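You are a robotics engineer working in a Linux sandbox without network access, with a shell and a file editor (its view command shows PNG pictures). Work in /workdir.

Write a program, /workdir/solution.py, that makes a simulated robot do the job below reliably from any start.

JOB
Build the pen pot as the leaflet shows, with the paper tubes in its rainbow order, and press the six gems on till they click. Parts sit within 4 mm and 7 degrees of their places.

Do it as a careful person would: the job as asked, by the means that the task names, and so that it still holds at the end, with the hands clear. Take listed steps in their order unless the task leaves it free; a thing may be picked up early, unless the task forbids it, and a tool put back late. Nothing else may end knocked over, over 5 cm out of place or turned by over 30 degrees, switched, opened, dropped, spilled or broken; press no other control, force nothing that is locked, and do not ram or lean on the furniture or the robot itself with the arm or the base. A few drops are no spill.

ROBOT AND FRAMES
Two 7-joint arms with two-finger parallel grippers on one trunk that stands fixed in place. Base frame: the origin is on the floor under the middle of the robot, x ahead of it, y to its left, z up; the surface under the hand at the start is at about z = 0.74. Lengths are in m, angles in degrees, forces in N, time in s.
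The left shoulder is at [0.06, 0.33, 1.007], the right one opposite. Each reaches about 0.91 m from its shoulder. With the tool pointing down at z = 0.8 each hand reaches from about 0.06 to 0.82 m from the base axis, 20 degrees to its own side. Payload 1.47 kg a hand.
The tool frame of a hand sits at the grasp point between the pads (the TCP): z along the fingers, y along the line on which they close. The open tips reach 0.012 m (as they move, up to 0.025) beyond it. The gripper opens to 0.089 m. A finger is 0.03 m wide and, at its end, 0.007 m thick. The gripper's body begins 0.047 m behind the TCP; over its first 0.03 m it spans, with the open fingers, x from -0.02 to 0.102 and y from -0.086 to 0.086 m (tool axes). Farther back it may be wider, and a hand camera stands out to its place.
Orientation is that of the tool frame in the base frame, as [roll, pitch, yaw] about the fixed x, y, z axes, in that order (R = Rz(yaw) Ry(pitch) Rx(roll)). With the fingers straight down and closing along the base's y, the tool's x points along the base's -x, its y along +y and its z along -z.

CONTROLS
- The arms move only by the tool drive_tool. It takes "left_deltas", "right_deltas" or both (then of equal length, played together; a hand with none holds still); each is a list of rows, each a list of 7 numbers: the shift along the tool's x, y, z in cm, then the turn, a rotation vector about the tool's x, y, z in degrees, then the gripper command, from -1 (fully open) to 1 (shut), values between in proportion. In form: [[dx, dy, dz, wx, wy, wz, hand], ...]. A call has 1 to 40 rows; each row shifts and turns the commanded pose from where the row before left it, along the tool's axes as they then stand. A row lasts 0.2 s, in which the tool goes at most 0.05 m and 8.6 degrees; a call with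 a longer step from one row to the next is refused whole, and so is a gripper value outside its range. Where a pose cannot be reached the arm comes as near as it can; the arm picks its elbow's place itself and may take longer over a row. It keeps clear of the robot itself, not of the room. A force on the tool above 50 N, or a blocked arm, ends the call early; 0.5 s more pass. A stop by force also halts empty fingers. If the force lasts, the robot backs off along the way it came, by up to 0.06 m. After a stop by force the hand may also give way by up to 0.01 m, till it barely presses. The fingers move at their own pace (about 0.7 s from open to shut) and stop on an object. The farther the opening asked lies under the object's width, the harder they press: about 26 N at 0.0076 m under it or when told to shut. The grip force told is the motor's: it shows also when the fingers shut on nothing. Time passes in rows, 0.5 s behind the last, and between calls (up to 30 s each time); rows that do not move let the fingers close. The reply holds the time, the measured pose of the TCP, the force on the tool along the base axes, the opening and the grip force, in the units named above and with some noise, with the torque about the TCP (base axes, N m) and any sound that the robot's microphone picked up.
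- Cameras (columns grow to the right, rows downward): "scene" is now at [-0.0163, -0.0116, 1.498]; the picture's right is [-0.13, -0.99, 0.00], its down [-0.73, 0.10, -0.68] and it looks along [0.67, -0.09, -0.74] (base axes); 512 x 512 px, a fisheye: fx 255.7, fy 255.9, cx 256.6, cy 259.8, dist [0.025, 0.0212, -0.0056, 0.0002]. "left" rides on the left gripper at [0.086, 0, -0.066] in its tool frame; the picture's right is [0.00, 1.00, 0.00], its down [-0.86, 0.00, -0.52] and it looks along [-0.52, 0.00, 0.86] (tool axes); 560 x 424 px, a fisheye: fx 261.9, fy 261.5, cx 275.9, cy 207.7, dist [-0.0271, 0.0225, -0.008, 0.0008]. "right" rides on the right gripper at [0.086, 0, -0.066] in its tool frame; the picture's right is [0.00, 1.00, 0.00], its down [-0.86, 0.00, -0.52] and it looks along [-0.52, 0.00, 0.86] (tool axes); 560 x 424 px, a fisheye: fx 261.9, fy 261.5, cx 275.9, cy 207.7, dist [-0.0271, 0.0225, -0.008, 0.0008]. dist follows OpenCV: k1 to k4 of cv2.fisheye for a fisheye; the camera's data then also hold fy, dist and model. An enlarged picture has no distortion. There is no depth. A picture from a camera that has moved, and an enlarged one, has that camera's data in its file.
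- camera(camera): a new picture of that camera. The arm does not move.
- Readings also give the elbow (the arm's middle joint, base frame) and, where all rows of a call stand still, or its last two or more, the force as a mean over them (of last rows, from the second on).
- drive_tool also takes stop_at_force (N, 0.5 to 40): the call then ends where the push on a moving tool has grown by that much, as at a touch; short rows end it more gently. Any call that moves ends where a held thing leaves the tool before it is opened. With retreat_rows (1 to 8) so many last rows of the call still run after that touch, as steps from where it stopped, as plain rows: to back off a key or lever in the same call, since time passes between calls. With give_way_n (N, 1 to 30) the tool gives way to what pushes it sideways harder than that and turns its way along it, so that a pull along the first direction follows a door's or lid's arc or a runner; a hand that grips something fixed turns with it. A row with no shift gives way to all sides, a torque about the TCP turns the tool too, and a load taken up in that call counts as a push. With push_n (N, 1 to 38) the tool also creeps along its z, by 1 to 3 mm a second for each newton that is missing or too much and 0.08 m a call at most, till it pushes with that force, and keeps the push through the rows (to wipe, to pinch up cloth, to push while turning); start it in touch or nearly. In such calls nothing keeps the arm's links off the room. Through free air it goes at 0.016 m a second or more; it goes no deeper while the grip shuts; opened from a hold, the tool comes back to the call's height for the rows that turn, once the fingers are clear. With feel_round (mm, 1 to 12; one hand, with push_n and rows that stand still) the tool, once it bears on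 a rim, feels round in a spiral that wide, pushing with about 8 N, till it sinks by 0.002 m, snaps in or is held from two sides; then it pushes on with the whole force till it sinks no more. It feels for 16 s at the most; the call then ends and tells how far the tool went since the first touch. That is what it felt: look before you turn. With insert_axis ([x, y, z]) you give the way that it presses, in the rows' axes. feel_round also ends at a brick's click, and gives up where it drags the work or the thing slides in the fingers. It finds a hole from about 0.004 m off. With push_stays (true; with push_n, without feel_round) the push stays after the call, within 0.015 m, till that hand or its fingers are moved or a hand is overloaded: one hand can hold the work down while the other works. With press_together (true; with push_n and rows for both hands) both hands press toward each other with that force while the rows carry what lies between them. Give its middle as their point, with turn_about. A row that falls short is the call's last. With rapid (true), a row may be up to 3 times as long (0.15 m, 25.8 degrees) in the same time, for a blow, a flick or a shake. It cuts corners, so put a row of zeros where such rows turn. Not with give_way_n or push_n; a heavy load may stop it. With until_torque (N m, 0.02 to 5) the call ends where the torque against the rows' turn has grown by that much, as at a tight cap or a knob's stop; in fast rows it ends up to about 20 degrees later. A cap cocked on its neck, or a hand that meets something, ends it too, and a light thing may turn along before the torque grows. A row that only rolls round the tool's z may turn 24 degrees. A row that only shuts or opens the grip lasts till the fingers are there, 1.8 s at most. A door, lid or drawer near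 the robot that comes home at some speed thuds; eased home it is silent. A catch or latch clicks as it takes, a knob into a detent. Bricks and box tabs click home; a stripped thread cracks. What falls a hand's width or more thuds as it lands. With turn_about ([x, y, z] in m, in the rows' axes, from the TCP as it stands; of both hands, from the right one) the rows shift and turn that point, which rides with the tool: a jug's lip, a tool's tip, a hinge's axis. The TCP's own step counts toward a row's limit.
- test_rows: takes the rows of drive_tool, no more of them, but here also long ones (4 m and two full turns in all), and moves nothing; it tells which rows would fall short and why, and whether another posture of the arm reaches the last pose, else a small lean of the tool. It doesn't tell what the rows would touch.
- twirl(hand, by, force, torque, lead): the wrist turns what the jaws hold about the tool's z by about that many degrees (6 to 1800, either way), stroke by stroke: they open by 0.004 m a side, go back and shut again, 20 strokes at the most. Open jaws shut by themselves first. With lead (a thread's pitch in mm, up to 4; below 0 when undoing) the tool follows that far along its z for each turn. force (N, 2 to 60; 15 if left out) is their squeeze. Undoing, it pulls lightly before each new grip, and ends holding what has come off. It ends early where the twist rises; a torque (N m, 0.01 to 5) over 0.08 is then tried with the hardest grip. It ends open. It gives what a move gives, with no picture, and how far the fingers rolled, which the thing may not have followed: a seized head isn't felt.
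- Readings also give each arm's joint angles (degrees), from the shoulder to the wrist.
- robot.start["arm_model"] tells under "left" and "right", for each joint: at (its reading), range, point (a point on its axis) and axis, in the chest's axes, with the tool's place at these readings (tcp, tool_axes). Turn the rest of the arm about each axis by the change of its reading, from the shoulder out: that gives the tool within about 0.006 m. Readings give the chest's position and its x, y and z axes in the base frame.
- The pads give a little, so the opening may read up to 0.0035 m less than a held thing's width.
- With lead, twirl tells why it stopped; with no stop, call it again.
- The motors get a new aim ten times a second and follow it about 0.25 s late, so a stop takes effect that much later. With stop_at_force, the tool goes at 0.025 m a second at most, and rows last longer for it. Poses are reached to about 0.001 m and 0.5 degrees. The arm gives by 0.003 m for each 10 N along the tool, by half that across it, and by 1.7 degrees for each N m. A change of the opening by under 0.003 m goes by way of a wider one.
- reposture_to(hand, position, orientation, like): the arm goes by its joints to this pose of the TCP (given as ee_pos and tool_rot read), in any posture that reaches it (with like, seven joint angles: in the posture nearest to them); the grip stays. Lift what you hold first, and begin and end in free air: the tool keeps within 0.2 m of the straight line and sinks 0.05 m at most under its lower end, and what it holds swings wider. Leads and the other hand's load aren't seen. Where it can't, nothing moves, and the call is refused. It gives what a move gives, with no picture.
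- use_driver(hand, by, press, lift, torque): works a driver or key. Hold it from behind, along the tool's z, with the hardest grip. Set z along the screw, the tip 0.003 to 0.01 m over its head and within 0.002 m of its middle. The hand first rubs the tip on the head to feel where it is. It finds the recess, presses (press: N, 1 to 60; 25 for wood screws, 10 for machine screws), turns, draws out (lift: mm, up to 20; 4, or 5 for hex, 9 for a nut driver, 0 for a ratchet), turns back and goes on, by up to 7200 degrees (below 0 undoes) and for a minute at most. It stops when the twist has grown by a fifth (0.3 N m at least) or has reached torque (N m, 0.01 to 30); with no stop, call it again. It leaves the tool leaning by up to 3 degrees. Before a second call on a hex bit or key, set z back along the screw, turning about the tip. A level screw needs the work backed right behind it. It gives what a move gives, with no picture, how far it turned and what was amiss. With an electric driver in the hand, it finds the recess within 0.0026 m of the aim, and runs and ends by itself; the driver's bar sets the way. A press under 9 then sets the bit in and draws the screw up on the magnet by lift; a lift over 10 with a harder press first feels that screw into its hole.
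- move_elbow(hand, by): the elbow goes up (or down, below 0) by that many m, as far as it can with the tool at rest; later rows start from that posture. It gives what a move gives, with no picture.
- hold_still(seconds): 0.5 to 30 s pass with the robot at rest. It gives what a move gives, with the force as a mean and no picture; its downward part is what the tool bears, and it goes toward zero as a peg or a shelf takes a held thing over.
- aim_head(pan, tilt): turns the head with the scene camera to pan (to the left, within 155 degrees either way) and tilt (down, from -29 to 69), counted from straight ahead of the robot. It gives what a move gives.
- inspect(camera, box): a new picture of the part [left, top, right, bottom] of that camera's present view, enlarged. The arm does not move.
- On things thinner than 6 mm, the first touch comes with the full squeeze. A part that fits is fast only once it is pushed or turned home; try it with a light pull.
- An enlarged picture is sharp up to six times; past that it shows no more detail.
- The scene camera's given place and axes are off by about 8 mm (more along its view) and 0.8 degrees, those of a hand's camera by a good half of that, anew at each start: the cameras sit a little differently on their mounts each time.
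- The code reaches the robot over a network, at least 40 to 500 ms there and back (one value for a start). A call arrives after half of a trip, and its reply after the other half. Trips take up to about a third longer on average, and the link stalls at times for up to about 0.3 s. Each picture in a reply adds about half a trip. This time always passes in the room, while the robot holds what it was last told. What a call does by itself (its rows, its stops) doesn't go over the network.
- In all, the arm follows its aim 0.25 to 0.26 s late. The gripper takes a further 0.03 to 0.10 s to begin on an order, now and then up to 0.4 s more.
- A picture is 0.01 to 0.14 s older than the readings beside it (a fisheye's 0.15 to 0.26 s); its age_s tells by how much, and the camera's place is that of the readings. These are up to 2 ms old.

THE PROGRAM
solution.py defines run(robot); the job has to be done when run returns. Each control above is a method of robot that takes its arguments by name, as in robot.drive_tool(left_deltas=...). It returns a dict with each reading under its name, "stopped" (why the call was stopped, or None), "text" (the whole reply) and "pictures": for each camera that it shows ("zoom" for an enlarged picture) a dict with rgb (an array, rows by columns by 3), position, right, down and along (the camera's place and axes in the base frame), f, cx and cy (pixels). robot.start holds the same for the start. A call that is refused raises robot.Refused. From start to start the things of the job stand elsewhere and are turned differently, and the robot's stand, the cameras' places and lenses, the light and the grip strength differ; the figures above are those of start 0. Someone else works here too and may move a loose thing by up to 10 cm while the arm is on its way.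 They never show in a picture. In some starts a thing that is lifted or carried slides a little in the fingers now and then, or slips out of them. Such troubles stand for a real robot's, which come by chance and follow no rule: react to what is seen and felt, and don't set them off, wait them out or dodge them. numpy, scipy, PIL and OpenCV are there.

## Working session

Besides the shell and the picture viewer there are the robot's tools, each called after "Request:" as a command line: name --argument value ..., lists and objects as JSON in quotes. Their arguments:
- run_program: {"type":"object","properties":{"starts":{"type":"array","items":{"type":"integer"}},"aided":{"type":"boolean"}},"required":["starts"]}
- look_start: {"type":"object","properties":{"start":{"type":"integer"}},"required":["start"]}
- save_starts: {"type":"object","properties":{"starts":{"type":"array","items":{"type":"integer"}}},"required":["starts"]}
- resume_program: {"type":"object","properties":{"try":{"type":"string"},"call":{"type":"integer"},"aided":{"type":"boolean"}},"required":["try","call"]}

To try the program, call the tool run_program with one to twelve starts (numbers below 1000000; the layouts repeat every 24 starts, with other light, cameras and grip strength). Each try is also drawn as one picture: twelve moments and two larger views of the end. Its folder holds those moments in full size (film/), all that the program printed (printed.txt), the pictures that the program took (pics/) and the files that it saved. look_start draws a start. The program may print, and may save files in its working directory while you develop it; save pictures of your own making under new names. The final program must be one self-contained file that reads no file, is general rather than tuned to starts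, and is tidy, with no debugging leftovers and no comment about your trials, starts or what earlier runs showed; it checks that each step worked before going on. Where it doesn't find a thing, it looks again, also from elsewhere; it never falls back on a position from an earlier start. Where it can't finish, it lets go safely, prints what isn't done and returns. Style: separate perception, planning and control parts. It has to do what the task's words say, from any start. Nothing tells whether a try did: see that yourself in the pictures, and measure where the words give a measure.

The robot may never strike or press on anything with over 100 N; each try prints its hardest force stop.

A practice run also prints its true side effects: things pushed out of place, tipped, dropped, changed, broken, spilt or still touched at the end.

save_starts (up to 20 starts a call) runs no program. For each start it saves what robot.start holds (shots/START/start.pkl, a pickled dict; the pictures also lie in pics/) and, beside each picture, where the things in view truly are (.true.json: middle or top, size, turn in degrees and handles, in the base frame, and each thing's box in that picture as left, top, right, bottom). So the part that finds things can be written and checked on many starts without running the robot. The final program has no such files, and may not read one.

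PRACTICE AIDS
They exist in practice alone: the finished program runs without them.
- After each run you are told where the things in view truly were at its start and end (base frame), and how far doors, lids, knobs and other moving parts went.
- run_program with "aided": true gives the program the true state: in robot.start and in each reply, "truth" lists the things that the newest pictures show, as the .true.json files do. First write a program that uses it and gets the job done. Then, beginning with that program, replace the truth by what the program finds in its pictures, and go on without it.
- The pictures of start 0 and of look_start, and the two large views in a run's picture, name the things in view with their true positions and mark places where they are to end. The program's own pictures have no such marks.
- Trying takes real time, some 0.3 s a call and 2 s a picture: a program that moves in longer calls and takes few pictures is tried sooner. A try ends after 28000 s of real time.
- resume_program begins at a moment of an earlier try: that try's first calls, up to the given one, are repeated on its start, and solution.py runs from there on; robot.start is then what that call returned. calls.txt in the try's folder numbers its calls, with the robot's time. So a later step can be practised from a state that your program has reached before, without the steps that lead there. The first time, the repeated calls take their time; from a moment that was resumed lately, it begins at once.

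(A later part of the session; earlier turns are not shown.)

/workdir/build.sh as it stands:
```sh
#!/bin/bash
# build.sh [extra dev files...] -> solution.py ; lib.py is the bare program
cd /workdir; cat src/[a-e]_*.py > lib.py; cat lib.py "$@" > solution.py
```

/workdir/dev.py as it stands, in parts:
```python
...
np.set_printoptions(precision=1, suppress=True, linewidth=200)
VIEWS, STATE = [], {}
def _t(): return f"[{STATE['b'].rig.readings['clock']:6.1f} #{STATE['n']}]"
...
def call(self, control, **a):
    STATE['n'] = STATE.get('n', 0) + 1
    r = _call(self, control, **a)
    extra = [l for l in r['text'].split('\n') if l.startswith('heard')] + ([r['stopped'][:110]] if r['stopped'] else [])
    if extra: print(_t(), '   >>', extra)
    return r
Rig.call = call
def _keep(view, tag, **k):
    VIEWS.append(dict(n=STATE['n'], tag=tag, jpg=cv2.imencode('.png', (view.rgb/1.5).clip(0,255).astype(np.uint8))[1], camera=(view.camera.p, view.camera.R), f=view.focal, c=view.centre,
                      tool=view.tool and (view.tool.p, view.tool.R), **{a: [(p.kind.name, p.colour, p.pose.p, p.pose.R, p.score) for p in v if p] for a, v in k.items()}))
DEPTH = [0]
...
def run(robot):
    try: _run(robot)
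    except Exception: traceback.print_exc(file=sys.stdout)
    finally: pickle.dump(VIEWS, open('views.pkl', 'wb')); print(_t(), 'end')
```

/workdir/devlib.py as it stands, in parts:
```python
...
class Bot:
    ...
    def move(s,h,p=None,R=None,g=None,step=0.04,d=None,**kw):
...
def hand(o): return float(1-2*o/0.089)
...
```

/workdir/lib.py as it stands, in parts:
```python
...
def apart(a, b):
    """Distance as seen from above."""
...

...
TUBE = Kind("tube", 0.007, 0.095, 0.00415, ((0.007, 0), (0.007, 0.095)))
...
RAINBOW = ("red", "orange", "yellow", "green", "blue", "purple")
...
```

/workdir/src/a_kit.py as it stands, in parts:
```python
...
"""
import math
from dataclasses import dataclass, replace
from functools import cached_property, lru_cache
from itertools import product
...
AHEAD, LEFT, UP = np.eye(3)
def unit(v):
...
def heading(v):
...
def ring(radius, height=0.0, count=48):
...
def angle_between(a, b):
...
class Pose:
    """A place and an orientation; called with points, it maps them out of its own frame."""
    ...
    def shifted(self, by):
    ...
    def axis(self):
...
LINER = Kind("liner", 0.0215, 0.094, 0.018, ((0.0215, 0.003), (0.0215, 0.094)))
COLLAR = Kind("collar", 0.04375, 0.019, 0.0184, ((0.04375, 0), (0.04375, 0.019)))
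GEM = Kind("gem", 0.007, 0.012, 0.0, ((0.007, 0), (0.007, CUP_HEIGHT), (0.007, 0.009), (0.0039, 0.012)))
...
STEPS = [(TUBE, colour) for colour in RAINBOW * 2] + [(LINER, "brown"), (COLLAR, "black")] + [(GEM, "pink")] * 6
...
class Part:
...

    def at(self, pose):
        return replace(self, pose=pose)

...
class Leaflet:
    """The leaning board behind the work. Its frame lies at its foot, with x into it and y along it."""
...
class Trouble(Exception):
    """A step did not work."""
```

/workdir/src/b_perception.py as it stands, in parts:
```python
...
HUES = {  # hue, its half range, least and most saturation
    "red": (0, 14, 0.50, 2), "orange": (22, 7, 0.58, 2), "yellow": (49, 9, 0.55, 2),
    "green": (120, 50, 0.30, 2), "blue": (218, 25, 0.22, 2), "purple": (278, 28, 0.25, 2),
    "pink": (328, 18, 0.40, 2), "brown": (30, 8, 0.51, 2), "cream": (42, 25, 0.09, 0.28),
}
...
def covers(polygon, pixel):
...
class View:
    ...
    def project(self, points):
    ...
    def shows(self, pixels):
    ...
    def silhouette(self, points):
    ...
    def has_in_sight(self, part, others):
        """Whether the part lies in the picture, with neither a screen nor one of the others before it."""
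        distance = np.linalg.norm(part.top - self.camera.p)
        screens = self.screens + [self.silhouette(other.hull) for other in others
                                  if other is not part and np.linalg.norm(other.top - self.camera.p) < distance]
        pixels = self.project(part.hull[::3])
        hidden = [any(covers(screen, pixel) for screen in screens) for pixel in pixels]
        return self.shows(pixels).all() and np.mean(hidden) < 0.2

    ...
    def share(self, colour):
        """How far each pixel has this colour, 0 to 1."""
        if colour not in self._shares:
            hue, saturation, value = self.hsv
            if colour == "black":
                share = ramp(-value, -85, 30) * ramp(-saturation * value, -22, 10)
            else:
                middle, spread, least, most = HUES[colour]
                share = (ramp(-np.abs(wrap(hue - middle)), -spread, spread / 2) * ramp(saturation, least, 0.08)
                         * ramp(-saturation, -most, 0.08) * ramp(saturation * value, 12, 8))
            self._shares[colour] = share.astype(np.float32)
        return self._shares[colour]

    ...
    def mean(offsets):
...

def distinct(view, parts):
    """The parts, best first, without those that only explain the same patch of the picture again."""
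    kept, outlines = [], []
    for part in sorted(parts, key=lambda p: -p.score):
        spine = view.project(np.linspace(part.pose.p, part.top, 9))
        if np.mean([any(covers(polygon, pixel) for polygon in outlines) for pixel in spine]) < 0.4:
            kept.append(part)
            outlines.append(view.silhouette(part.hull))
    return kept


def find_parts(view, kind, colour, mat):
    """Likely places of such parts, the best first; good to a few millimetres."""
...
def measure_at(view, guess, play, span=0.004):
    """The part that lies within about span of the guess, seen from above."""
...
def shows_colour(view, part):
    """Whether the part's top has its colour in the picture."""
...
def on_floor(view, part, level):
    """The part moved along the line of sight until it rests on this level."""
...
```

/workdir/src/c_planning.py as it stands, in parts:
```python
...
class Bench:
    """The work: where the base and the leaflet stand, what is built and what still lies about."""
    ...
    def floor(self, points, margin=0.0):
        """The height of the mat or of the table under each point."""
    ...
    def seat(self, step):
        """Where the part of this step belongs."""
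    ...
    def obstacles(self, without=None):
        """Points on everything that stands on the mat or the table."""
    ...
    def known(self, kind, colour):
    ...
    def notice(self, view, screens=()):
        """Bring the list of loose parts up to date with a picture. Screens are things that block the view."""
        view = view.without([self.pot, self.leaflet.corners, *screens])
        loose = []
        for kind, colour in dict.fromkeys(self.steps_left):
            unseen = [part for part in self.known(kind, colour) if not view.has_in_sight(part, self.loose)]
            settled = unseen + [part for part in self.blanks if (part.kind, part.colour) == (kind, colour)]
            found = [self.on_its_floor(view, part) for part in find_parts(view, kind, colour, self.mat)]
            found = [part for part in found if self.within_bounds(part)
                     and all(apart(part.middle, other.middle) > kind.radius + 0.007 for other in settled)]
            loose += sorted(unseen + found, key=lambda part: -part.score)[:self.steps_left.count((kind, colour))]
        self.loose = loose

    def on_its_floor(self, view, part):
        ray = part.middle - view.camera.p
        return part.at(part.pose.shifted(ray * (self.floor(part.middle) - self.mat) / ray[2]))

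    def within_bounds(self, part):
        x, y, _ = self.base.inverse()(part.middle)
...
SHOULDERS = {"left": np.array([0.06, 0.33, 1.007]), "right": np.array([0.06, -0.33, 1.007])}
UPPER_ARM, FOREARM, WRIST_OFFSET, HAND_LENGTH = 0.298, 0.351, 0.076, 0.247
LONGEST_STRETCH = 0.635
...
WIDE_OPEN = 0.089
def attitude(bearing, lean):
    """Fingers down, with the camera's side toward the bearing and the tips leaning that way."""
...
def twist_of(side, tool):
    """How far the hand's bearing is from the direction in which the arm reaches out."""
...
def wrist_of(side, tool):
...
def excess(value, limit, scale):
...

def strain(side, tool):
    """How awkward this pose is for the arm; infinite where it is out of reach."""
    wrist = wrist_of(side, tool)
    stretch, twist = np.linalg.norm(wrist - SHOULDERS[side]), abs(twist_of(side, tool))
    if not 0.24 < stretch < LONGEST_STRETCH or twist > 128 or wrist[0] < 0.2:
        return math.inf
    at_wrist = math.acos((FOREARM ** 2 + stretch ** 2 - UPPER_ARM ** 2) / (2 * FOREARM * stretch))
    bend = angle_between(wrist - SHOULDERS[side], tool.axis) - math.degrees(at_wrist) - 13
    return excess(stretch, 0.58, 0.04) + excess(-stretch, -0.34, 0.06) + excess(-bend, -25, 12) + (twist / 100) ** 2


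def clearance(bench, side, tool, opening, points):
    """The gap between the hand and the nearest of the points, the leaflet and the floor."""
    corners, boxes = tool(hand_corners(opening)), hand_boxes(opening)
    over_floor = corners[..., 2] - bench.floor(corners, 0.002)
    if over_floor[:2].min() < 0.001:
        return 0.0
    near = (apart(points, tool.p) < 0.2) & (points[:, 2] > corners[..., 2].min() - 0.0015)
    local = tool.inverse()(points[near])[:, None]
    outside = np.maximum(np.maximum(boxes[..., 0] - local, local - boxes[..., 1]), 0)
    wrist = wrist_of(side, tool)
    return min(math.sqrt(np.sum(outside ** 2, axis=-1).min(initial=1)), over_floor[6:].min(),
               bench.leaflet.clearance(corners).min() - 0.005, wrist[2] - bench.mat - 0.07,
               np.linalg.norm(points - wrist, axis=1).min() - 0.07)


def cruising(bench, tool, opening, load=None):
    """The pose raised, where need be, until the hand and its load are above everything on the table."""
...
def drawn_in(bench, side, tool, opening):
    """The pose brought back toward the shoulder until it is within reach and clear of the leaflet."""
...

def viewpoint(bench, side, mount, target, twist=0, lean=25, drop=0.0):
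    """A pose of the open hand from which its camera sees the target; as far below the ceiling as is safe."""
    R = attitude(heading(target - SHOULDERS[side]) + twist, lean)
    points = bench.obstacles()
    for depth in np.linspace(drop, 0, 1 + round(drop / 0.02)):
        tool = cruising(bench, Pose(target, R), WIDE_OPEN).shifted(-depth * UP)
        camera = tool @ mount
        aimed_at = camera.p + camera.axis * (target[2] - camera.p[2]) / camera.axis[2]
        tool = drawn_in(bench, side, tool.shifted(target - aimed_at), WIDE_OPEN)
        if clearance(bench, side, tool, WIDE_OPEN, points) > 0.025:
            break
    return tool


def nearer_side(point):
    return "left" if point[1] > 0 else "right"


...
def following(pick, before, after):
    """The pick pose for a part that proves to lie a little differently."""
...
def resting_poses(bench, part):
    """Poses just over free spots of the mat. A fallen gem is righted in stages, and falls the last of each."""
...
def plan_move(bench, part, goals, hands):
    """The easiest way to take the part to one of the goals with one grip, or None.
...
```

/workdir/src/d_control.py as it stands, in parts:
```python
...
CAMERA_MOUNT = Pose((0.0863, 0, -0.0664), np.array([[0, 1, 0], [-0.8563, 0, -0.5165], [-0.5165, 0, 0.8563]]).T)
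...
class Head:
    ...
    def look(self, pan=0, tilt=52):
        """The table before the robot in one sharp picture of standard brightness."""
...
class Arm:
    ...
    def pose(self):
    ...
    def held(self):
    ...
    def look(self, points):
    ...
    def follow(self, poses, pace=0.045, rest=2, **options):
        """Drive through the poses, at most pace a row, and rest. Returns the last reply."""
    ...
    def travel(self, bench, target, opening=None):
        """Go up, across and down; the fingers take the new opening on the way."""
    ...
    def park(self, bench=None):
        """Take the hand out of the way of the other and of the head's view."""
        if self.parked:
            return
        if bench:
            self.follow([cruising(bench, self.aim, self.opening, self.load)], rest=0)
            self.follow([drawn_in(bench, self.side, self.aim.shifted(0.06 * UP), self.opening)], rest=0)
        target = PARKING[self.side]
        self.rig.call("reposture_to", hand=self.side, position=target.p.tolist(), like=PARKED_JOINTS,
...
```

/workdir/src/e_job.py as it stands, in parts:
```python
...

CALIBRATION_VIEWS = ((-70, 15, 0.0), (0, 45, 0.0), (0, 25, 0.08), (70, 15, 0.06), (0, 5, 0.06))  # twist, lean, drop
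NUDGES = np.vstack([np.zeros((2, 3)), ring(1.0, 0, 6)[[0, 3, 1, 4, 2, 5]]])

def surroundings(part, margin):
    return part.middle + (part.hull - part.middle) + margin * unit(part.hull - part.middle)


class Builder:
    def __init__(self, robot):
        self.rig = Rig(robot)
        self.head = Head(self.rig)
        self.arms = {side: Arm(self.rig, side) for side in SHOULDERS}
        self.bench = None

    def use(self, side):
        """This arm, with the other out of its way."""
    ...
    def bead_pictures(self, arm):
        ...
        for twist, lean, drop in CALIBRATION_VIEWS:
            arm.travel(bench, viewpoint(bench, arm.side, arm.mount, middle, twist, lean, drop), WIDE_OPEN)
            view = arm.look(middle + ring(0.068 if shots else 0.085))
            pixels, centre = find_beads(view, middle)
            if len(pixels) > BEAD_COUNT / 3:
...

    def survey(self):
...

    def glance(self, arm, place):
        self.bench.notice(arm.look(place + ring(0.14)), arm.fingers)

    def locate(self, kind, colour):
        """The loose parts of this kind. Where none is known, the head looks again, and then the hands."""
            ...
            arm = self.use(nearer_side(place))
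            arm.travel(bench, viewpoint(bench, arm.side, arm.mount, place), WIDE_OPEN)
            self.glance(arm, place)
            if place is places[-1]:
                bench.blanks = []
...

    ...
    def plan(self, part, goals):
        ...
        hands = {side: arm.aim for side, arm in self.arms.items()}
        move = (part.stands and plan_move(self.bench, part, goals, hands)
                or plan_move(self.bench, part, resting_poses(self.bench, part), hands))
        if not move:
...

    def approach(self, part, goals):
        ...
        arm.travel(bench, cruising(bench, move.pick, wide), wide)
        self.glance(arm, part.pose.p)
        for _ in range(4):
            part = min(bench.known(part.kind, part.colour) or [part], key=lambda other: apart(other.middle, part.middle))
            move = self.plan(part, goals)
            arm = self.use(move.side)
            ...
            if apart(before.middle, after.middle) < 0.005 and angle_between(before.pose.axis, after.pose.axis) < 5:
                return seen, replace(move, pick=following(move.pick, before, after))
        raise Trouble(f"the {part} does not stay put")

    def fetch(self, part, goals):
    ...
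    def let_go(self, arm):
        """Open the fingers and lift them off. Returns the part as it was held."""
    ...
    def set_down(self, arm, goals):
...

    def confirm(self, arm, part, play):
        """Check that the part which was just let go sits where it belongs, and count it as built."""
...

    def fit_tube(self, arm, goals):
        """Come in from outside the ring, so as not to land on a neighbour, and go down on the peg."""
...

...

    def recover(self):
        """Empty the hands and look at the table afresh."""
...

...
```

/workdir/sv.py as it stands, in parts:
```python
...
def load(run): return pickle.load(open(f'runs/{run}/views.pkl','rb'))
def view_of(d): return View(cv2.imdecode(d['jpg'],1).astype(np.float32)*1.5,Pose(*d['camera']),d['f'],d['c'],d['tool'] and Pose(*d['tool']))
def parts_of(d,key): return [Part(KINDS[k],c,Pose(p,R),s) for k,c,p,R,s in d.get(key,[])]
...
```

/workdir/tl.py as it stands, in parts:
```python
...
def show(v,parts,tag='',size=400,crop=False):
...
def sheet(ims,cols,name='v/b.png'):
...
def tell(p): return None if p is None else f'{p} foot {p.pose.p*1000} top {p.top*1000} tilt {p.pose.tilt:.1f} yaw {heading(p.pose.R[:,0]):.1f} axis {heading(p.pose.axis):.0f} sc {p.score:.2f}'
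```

```bash
cd /workdir && cat > x3.py <<'E'
from sv import *
B={'018_start1':(.645,-.055),'018_start2':(.645,-.055),'018_start5':(.695,.045)}
ims=[]
for run,(bx,by) in B.items():
    V=load(run); T=np.array([(bx+x,by+s*y,.843) for x in(-.005,.065) for y in(.14,.205,.27) for s in(-1,1)]); k=0
    for i,d in enumerate(V):
        if d['tag']=='notice' and d['tool'] and k<3:
            v=view_of(d); bad=[r for c in RAINBOW for r in find_parts(v,TUBE,c,.748) if r.score>.5 and .005<apart(T,r.top).min()<.03]
            if bad: ims.append(show(v,bad,f'{i} '+' '.join(f'{r.colour}{"" if r.stands else "L"}{r.score:.2f}' for r in bad),380)); k+=1
V=load('018_start5'); ims.append(show(view_of(V[13]),parts_of(V[13],'like'),'13',380)); print(tell(parts_of(V[13],'like')[0]))
sheet(ims,5)
E
python x3.py; sed -n 1,30p runs/018_start5/printed.txt | cut -c1-220
```

```text
gem foot [690.3 -28.8 748.1] top [690.3 -28.8 760.1] tilt 0.0 yaw 0.0 axis 0 sc 0.95
[   7.3 #7]   v0 notice 20  
[  55.5 #30] calib [72, 72, 72, 71, 61, 72, 72, 72, 69, 61] base [695.   45.3 748.1] 0.30 misfit 0.10 [(array([ 4.1,  1.5, -4.1]), array([-2.8, -3.9, -3.6])), (array([2.5, 1.7, 3.4]), array([-1.1,  2.7,  0.5]))]
[  55.5 #30]   v11 notice 20  
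[  55.5 #30] STEP 0 gem foot[692.8 -28.6 748.1] top[692.8 -28.6 760.1] tilt 0.0 yaw 0.0 sc 0.59
[  68.6 #35]   v12 notice 20 NEW red tube[776.9 -99.7]:0.46 GONE red tube[759.  -91.3]:0.71
[  71.9 #37]   v13 sight None 
the gem is not where it was seen; trying again
[  78.7 #45]   v14 notice 20 NEW red tube[759.  -91.3]:0.72 gem[624.5 -43.3]:0.66 GONE red tube[776.9 -99.7]:0.46
[  78.7 #45] STEP 0 red tube foot[759.  -91.3 748.1] top[759.  -91.3 843.1] tilt 0.0 yaw 0.0 sc 0.72
[  86.2 #47]   v15 notice 20 NEW red tube[749.8 -98.4]:0.64 GONE red tube[759.  -91.3]:0.72
[  88.4 #49]   v16 sight None 
the red tube is not where it was seen; trying again
[  94.7 #57]   v17 notice 19  
[  94.7 #57] STEP 0 red tube foot[690.8 246.5 748.1] top[690.8 246.5 843.1] tilt 0.0 yaw 0.0 sc 0.97
[ 101.5 #59]   v18 notice 19 NEW red tube[679.3 255.4]:0.61 green tube[677.4 178. ]:0.41 GONE red tube[690.8 246.5]:0.97 green tube[690.7 180.1]:0.42
[ 104.2 #61]   v19 sight None 
the red tube is not where it was seen; trying again
[ 110.2 #69]   v20 notice 19 NEW red tube[690.8 246.5]:0.98 green tube[690.7 180.1]:0.42 GONE green tube[677.4 178. ]:0.41
[ 110.2 #69] STEP 0 red tube foot[690.8 246.5 748.1] top[690.8 246.5 843.1] tilt 0.0 yaw 0.0 sc 0.98
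[ 116.9 #71]   v21 notice 18 NEW green tube[678.7 177.5]:0.46 blue tube[761.7 327. ]:0.76 GONE red tube[690.8 246.5]:0.98 green tube[690.7 180.1]:0.42 blue tube[759.6 312.5]:0.89
[ 119.2 #73]   v22 sight None 
the red tube is not where it was seen; trying again
[ 125.0 #81]   v23 notice 18 NEW green tube[690.7 180.1]:0.42 blue tube[759.6 312.5]:0.88 GONE green tube[678.7 177.5]:0.46 blue tube[761.7 327. ]:0.76
[ 129.1 #86]   v24 notice 18  
[ 135.2 #88]   v25 notice 18  
[ 137.8 #90]   v26 notice 18 NEW gem[ 530.5 -223.3]:0.96 GONE gem[ 538.4 -221.6]:0.70
[ 141.1 #92]   v27 notice 18  
[ 143.7 #94]   v28 notice 18  
[ 151.3 #99]   v29 notice 18  
[ 154.0 #101]   v30 notice 18 NEW yellow tube[758.5 186.6]:0.94 GONE yellow tube[762.3 177.5]:0.71
```

View /workdir/v/b.png

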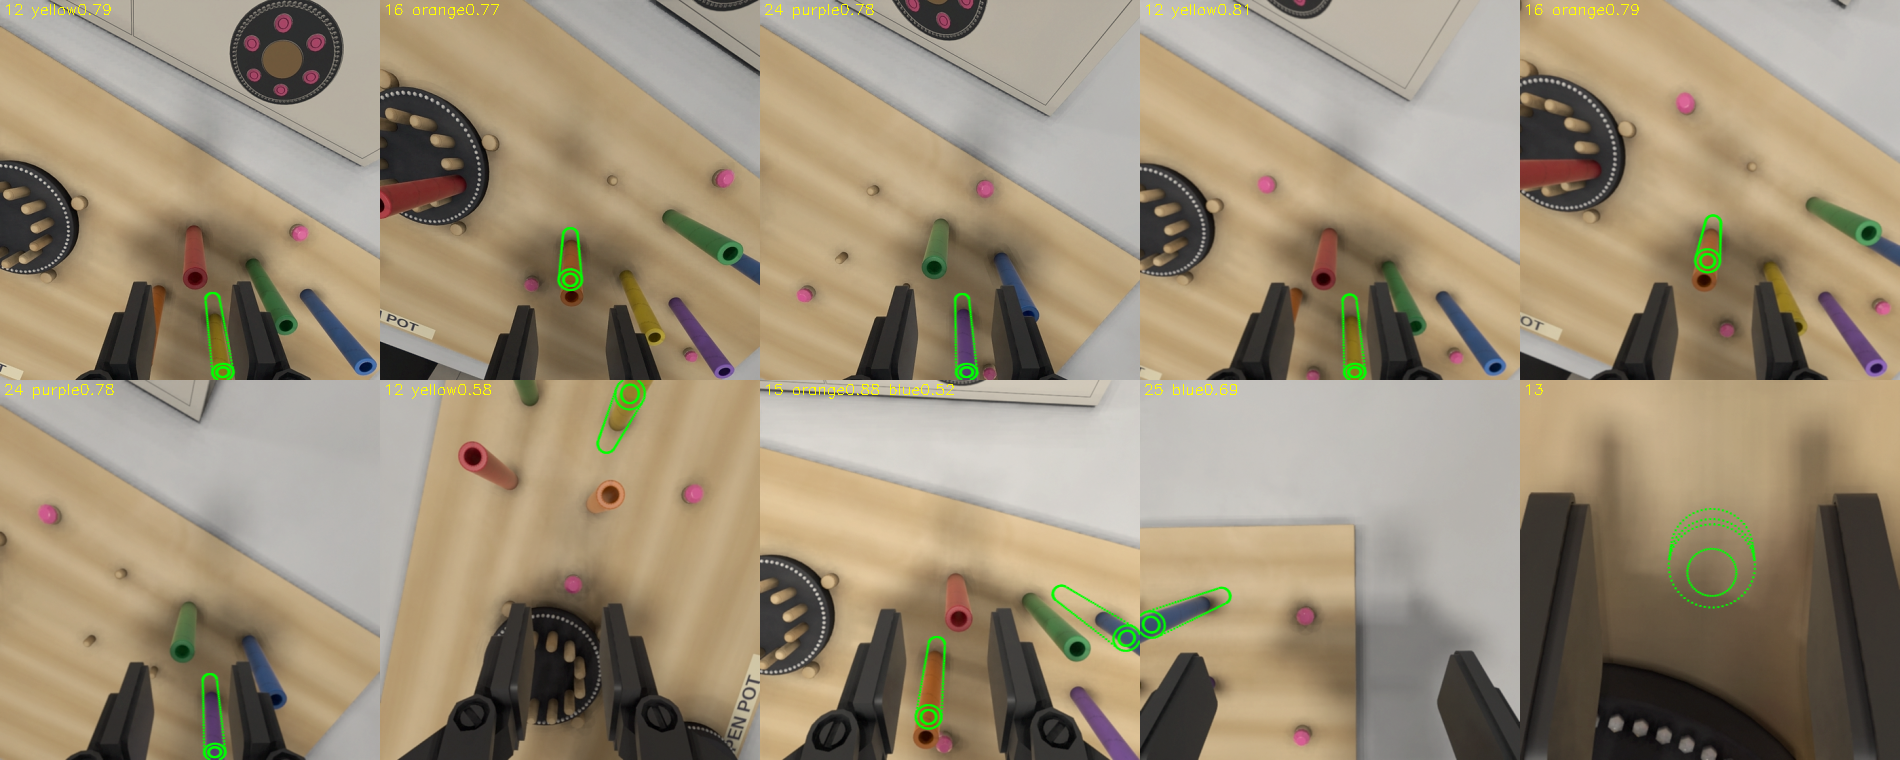

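```bash
cd /workdir && python - <<'E'
def sub(p,*pairs):
    s=open(p).read()
    for a,b in pairs:
        assert s.count(a)==1,(p,a,s.count(a))
        s=s.replace(a,b)
    open(p,'w').write(s)
open('ed.py','w').write('''def sub(p,*pairs):
    p='src/'+p if not p.startswith(('src','dev')) else p
    s=open(p).read()
    for a,b in pairs:
        assert s.count(a)==1,(p,a,s.count(a))
        s=s.replace(a,b)
    open(p,'w').write(s)
def between(p,a,b,new):
    p='src/'+p if not p.startswith(('src','dev')) else p
    s=open(p).read(); i=s.index(a); j=s.index(b,i) if b else len(s)
    open(p,'w').write(s[:i]+new+s[j:])
''')
from ed import *
sub('a_kit.py',('import math\n','import math\nfrom contextlib import suppress\n'),
('''    def at(self, pose):
''','''    def surroundings(self, margin):
        return self.hull + margin * unit(self.hull - self.middle)

    def at(self, pose):
'''))
sub('b_perception.py',('''                middle, spread, least, most = HUES[colour]
''','''                middle, spread, least, most = HUES[colour]
                if colour in ("red", "orange"):  # shade makes orange deeper and redder, the mat's sheen makes red paler
                    hue = hue + 25 * (saturation - 0.75)
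'''),
('''def distinct(view, parts):
    """The parts, best first, without those that only explain the same patch of the picture again."""
    kept, outlines = [], []
    for part in sorted(parts, key=lambda p: -p.score):
        spine = view.project(np.linspace(part.pose.p, part.top, 9))
        if np.mean([any(covers(polygon, pixel) for polygon in outlines) for pixel in spine]) < 0.4:
            kept.append(part)
            outlines.append(view.silhouette(part.hull))
    return kept
''','''def explained(view, part, others, margin=0.0):
    """Whether the patch of the picture that shows the part may belong to one of the others."""
    outlines = [view.silhouette(other.surroundings(margin)) for other in others]
    spine = view.project(np.linspace(part.pose.p, part.top, 9))
    return np.mean([any(covers(polygon, pixel) for polygon in outlines) for pixel in spine]) > 0.4


def distinct(view, parts):
    """The parts, best first, without those that only explain the same patch of the picture again."""
    kept = []
    for part in sorted(parts, key=lambda p: -p.score):
        if not explained(view, part, kept):
            kept.append(part)
    return kept
'''),
('''        return self.shows(pixels).all() and np.mean(hidden) < 0.2''','''        return self.shows(self.project(part.surroundings(0.008))).all() and np.mean(hidden) < 0.2'''))
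sub('c_planning.py',('''            found = [self.on_its_floor(view, part) for part in find_parts(view, kind, colour, self.mat)]
            found = [part for part in found if self.within_bounds(part)
                     and all(apart(part.middle, other.middle) > kind.radius + 0.007 for other in settled)]
''','''            found = [on_floor(view, part, self.floor(part.middle)) for part in find_parts(view, kind, colour, self.mat)]
            found = [part for part in found if self.within_bounds(part) and not explained(view, part, settled, 0.01)]
'''),
('''    def on_its_floor(self, view, part):
        ray = part.middle - view.camera.p
        return part.at(part.pose.shifted(ray * (self.floor(part.middle) - self.mat) / ray[2]))

''',''))
between('c_planning.py','def strain(side, tool):','def clearance(','''def bend_of(side, tool):
    """The angle between forearm and hand. Where it passes through zero, the wrist turns over."""
    reach = wrist_of(side, tool) - SHOULDERS[side]
    stretch = np.linalg.norm(reach)
    at_wrist = math.acos(min((FOREARM ** 2 + stretch ** 2 - UPPER_ARM ** 2) / (2 * FOREARM * stretch), 1))
    return angle_between(reach, tool.axis) - math.degrees(at_wrist) - 13


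def strain(side, tool):
    """How awkward this pose is for the arm; infinite where it is out of reach."""
    wrist = wrist_of(side, tool)
    stretch, twist = np.linalg.norm(wrist - SHOULDERS[side]), abs(twist_of(side, tool))
    if not 0.24 < stretch < LONGEST_STRETCH or twist > 128 or wrist[0] < 0.2:
        return math.inf
    bend = bend_of(side, tool)
    if bend < 10:
        return math.inf
    return excess(stretch, 0.58, 0.04) + excess(-stretch, -0.34, 0.06) + excess(-bend, -30, 10) + (twist / 100) ** 2


''')
between('c_planning.py','def viewpoint(','def nearer_side(','''def viewpoint(bench, side, mount, target, twist=0, lean=25, drop=0.0):
    """A pose of the open hand from which its camera sees the target; as far below the ceiling as is safe."""
    points = bench.obstacles()
    for slant, depth in product(range(lean, -16, -5), np.linspace(drop, 0, 1 + round(drop / 0.02))):
        R = attitude(heading(target - SHOULDERS[side]) + twist, slant)
        tool = cruising(bench, Pose(target, R), WIDE_OPEN).shifted(-depth * UP)
        camera = tool @ mount
        aimed_at = camera.p + camera.axis * (target[2] - camera.p[2]) / camera.axis[2]
        tool = drawn_in(bench, side, tool.shifted(target - aimed_at), WIDE_OPEN)
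        if bend_of(side, tool) > 22 and (not depth or clearance(bench, side, tool, WIDE_OPEN, points) > 0.025):
            break
    return tool


''')
sub('d_control.py',('''            self.follow([drawn_in(bench, self.side, self.aim.shifted(0.06 * UP), self.opening)], rest=0)
''','''            with suppress(Trouble):
                self.follow([drawn_in(bench, self.side, self.aim.shifted(0.06 * UP), self.opening)], rest=0)
'''))
s=open('src/e_job.py').read()
import re
s=s.replace('''def surroundings(part, margin):
    return part.middle + (part.hull - part.middle) + margin * unit(part.hull - part.middle)


''','')
s=re.sub(r'surroundings\((\w+), ',r'\1.surroundings(',s)
open('src/e_job.py','w').write(s)
sub('e_job.py',('''        self.bench = None
''','''        self.bench, self.head_error = None, None
'''),
('''            arm.travel(bench, viewpoint(bench, arm.side, arm.mount, middle, twist, lean, drop), WIDE_OPEN)
            view = arm.look(middle + ring(0.068 if shots else 0.085))
''','''            view = self.look_over(arm, middle, 0.068 if shots else 0.085, twist, lean, drop)
'''),
('''    def glance(self, arm, place):
        self.bench.notice(arm.look(place + ring(0.14)), arm.fingers)

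''','''    def look_over(self, arm, place, radius, *stance):
        """Bring the open hand to where its camera sees the place, and take a picture."""
        arm.travel(self.bench, viewpoint(self.bench, arm.side, arm.mount, place, *stance), WIDE_OPEN)
        return arm.look(place + ring(radius))

'''),
('''            arm.travel(bench, viewpoint(bench, arm.side, arm.mount, place), WIDE_OPEN)
            self.glance(arm, place)
''','''            bench.notice(self.look_over(arm, place, 0.16), arm.fingers)
'''),
('''        move = (part.stands and plan_move(self.bench, part, goals, hands)
''','''        move = ((part.stands or part.kind is not GEM) and plan_move(self.bench, part, goals, hands)
'''),
('''        self.glance(arm, part.pose.p)
        for _ in range(4):
            part = min(bench.known(part.kind, part.colour) or [part], key=lambda other: apart(other.middle, part.middle))
''','''        bench.notice(arm.look(part.pose.p + ring(0.14)), arm.fingers)
        near = [other for other in bench.known(part.kind, part.colour) if apart(other.middle, part.middle) < 0.12]
        part = min(near or [part], key=lambda other: apart(other.middle, part.middle))
        for _ in range(4):
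'''),
('''                return seen, replace(move, pick=following(move.pick, before, after))
''','''                return seen, replace(move, pick=following(move.pick, before, after))
            part = seen
'''))
between('e_job.py','    def confirm(self','    def fit_tube','''    def seated(self, arm):
        """Look whether the part of this step sits where it belongs, and if so count it as built."""
        step = len(self.bench.built)
        expected = Part(*STEPS[step], self.bench.seat(step))
        view = arm.look(expected.surroundings(0.01))
        seen = measure_at(view, expected, SEAT_PLAY[expected.kind], 0.003)
        good = seen.score > 0.35 and np.linalg.norm(seen.top - expected.top) < 0.004 and shows_colour(view, seen)
        if good:
            self.bench.built.append(seen)
        return good

    def leave_in_place(self, arm):
        part = self.let_go(arm)
        if not self.seated(arm):
            raise Trouble(f"the {part} is not in its place")

''')
s=open('src/e_job.py').read()
s=re.sub(r'self\.confirm\(arm, self\.let_go\(arm\), \[.*?\]\)','self.leave_in_place(arm)',s)
s=s.replace('''

class Builder:''','''SEAT_PLAY = {  # how far a seated part may lie from its place: three shifts, three turns
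    TUBE: [0.001, 0.001, 0.001, 1.5, 1.5, 0], LINER: [0.001, 0.001, 0.001, 1, 1, 0],
    COLLAR: [0.002, 0.002, 0.001, 1, 1, 3], GEM: [0.001, 0.001, 0.0005, 1, 1, 0],
}


class Builder:''')
open('src/e_job.py','w').write(s)
between('e_job.py','    def recover(self):',None,'''    def empty_hands(self):
        for arm in self.arms.values():
            if arm.load:
                self.set_down(arm, resting_poses(self.bench, arm.held.at(Pose(arm.held.pose.p))))

    def recover(self):
        """Empty the hands, see whether the part has come to its place after all, and look at the table afresh."""
        self.empty_hands()
        self.use(None)
        step = len(self.bench.built)
        top = Part(*STEPS[step], self.bench.seat(step)).top
        arm = self.use(nearer_side(top))
        self.look_over(arm, top, 0.05, 0, 10)
        self.seated(arm)
        self.survey()

    @property
    def steps_left(self):
        return self.bench.steps_left if self.bench else STEPS

    def build(self):
        """Work through the steps; give up after eight goes that bring nothing."""
        goes, troubled = 0, False
        while self.steps_left and goes < 8:
            before = len(self.steps_left)
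            try:
                (self.set_up if self.head_error is None else self.recover if troubled else self.next_step)()
                troubled = False
            except Trouble as trouble:
                print(f"{trouble}; trying again")
                goes, troubled = goes + 1, True
            if len(self.steps_left) < before:
                goes = 0

    def stand_back(self):
        with suppress(Trouble):
            self.empty_hands()
        with suppress(Trouble):
            self.use(None)


def run(robot):
    builder = Builder(robot)
    builder.build()
    builder.stand_back()
    if builder.steps_left:
        print("Not done: " + ", ".join(str(Part(kind, colour, Pose())) for kind, colour in builder.steps_left))
    else:
        print("The pen pot is built.")
''')
sub('dev.py',("""    if extra: print(_t(), '   >>', extra)
""","""    if extra: print(_t(), '   >>', extra)
    if control == 'drive_tool':
        side = 'left' if 'left_deltas' in a else 'right'; arm = STATE['b'].arms[side]; q = r[side + '_joint angles']
        JOINTS.append((STATE['n'], side, arm.pose.p, arm.pose.R, q, r[side + '_elbow']))
        if q[5] < 15 or abs(q[4]) > 100 or max(abs(q[0]), abs(q[2]), abs(q[6])) > 165: print(_t(), '   !! joints', side, q, f'bend {bend_of(side, arm.pose):.0f} twist {twist_of(side, arm.pose):.0f}')
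"""),("VIEWS, STATE = [], {}","VIEWS, STATE, JOINTS = [], {}, []"),("pickle.dump(VIEWS, open('views.pkl', 'wb'));","pickle.dump(VIEWS, open('views.pkl', 'wb')); pickle.dump(JOINTS, open('joints.pkl', 'wb'));"))
E
./build.sh dev.py; python x2.py; python x3.py >/dev/null; python - <<'E'
from tl import *
for bx,by in ((.545,-.055),(.545,.045),(.545,-.105),(.695,.045),(.695,-.105)):
    b=Bench(Pose((bx,by,.748)),Leaflet(Pose((bx+.14,by,.74)),.22))
    for side in SHOULDERS:
        print(bx,by,side,[ (round(np.degrees(np.arcsin(t.R[2,0]))),round(bend_of(side,t)),round(strain(side,t),1)) for t in (viewpoint(b,side,CAMERA_MOUNT,b.base.p,*c) for c in CALIBRATION_VIEWS)])
E
```

```text
018_start1 34 [-0.2  0.2  0.1  0.8  0.9] [0.3 0.2 0.1 0.6 0. ] 0.13s
wide 95 [ 1.7 18.7 20.7 26.2 27.9]
018_start2 26 None green tube 52
018_start2 105 None blue tube 40
018_start2 33 [-0.2  0.2  0.1  0.6  1. ] [0.2 0.1 0.1 0.6 0. ] 0.10s
wide 48 [ 1.2  2.2 13.2 19.  25.2]
018_start5 13 None
018_start5 8 [-0.5  0.1  0.   0.3  1. ] [0.1 0.1 0.  0.1 0. ] 0.07s
wide 72 [ 2.5 18.2 26.1 27.2 28.7]
0.545 -0.055 left [(15, 55, np.float64(0.5)), (20, 28, np.float64(0.0)), (20, 25, np.float64(0.3)), (15, 47, np.float64(0.5)), (5, 45, np.float64(0.0))]
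0.545 -0.055 right [(15, 49, np.float64(0.5)), (20, 24, np.float64(0.4)), (20, 24, np.float64(0.4)), (15, 41, np.float64(0.5)), (5, 39, np.float64(0.0))]
0.545 0.045 left [(15, 49, np.float64(0.5)), (20, 24, np.float64(0.3)), (20, 24, np.float64(0.3)), (15, 41, np.float64(0.5)), (5, 40, np.float64(0.0))]
0.545 0.045 right [(15, 54, np.float64(0.5)), (20, 28, np.float64(0.1)), (20, 24, np.float64(0.3)), (15, 46, np.float64(0.5)), (5, 45, np.float64(0.0))]
0.545 -0.105 left [(15, 59, np.float64(0.5)), (20, 31, np.float64(0.0)), (20, 25, np.float64(0.3)), (15, 51, np.float64(0.5)), (5, 50, np.float64(0.0))]
0.545 -0.105 right [(15, 47, np.float64(0.5)), (20, 23, np.float64(0.5)), (20, 23, np.float64(0.5)), (15, 39, np.float64(0.5)), (5, 37, np.float64(0.0))]
0.695 0.045 left [(15, 66, np.float64(1.1)), (25, 25, np.float64(0.2)), (25, 23, np.float64(0.5)), (15, 58, np.float64(0.7)), (5, 57, np.float64(0.2))]
0.695 0.045 right [(15, 72, np.float64(2.3)), (25, 30, np.float64(0.0)), (25, 22, np.float64(0.6)), (15, 66, np.float64(2.1)), (5, 66, np.float64(1.8))]
0.695 -0.105 left [(15, 71, np.float64(2.1)), (30, 24, np.float64(0.4)), (25, 25, np.float64(0.3)), (15, 67, np.float64(2.2)), (5, 65, np.float64(1.6))]
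0.695 -0.105 right [(15, 62, np.float64(0.6)), (25, 23, np.float64(0.4)), (25, 23, np.float64(0.4)), (15, 54, np.float64(0.5)), (5, 53, np.float64(0.0))]
```

```bash
cd /workdir && sed -i 's/((-70, 15, 0.0), (0, 45, 0.0),/((-70, 15, 0.0), (-45, 40, 0.0),/' src/e_job.py && ./build.sh dev.py
```

```text
(no output)
```

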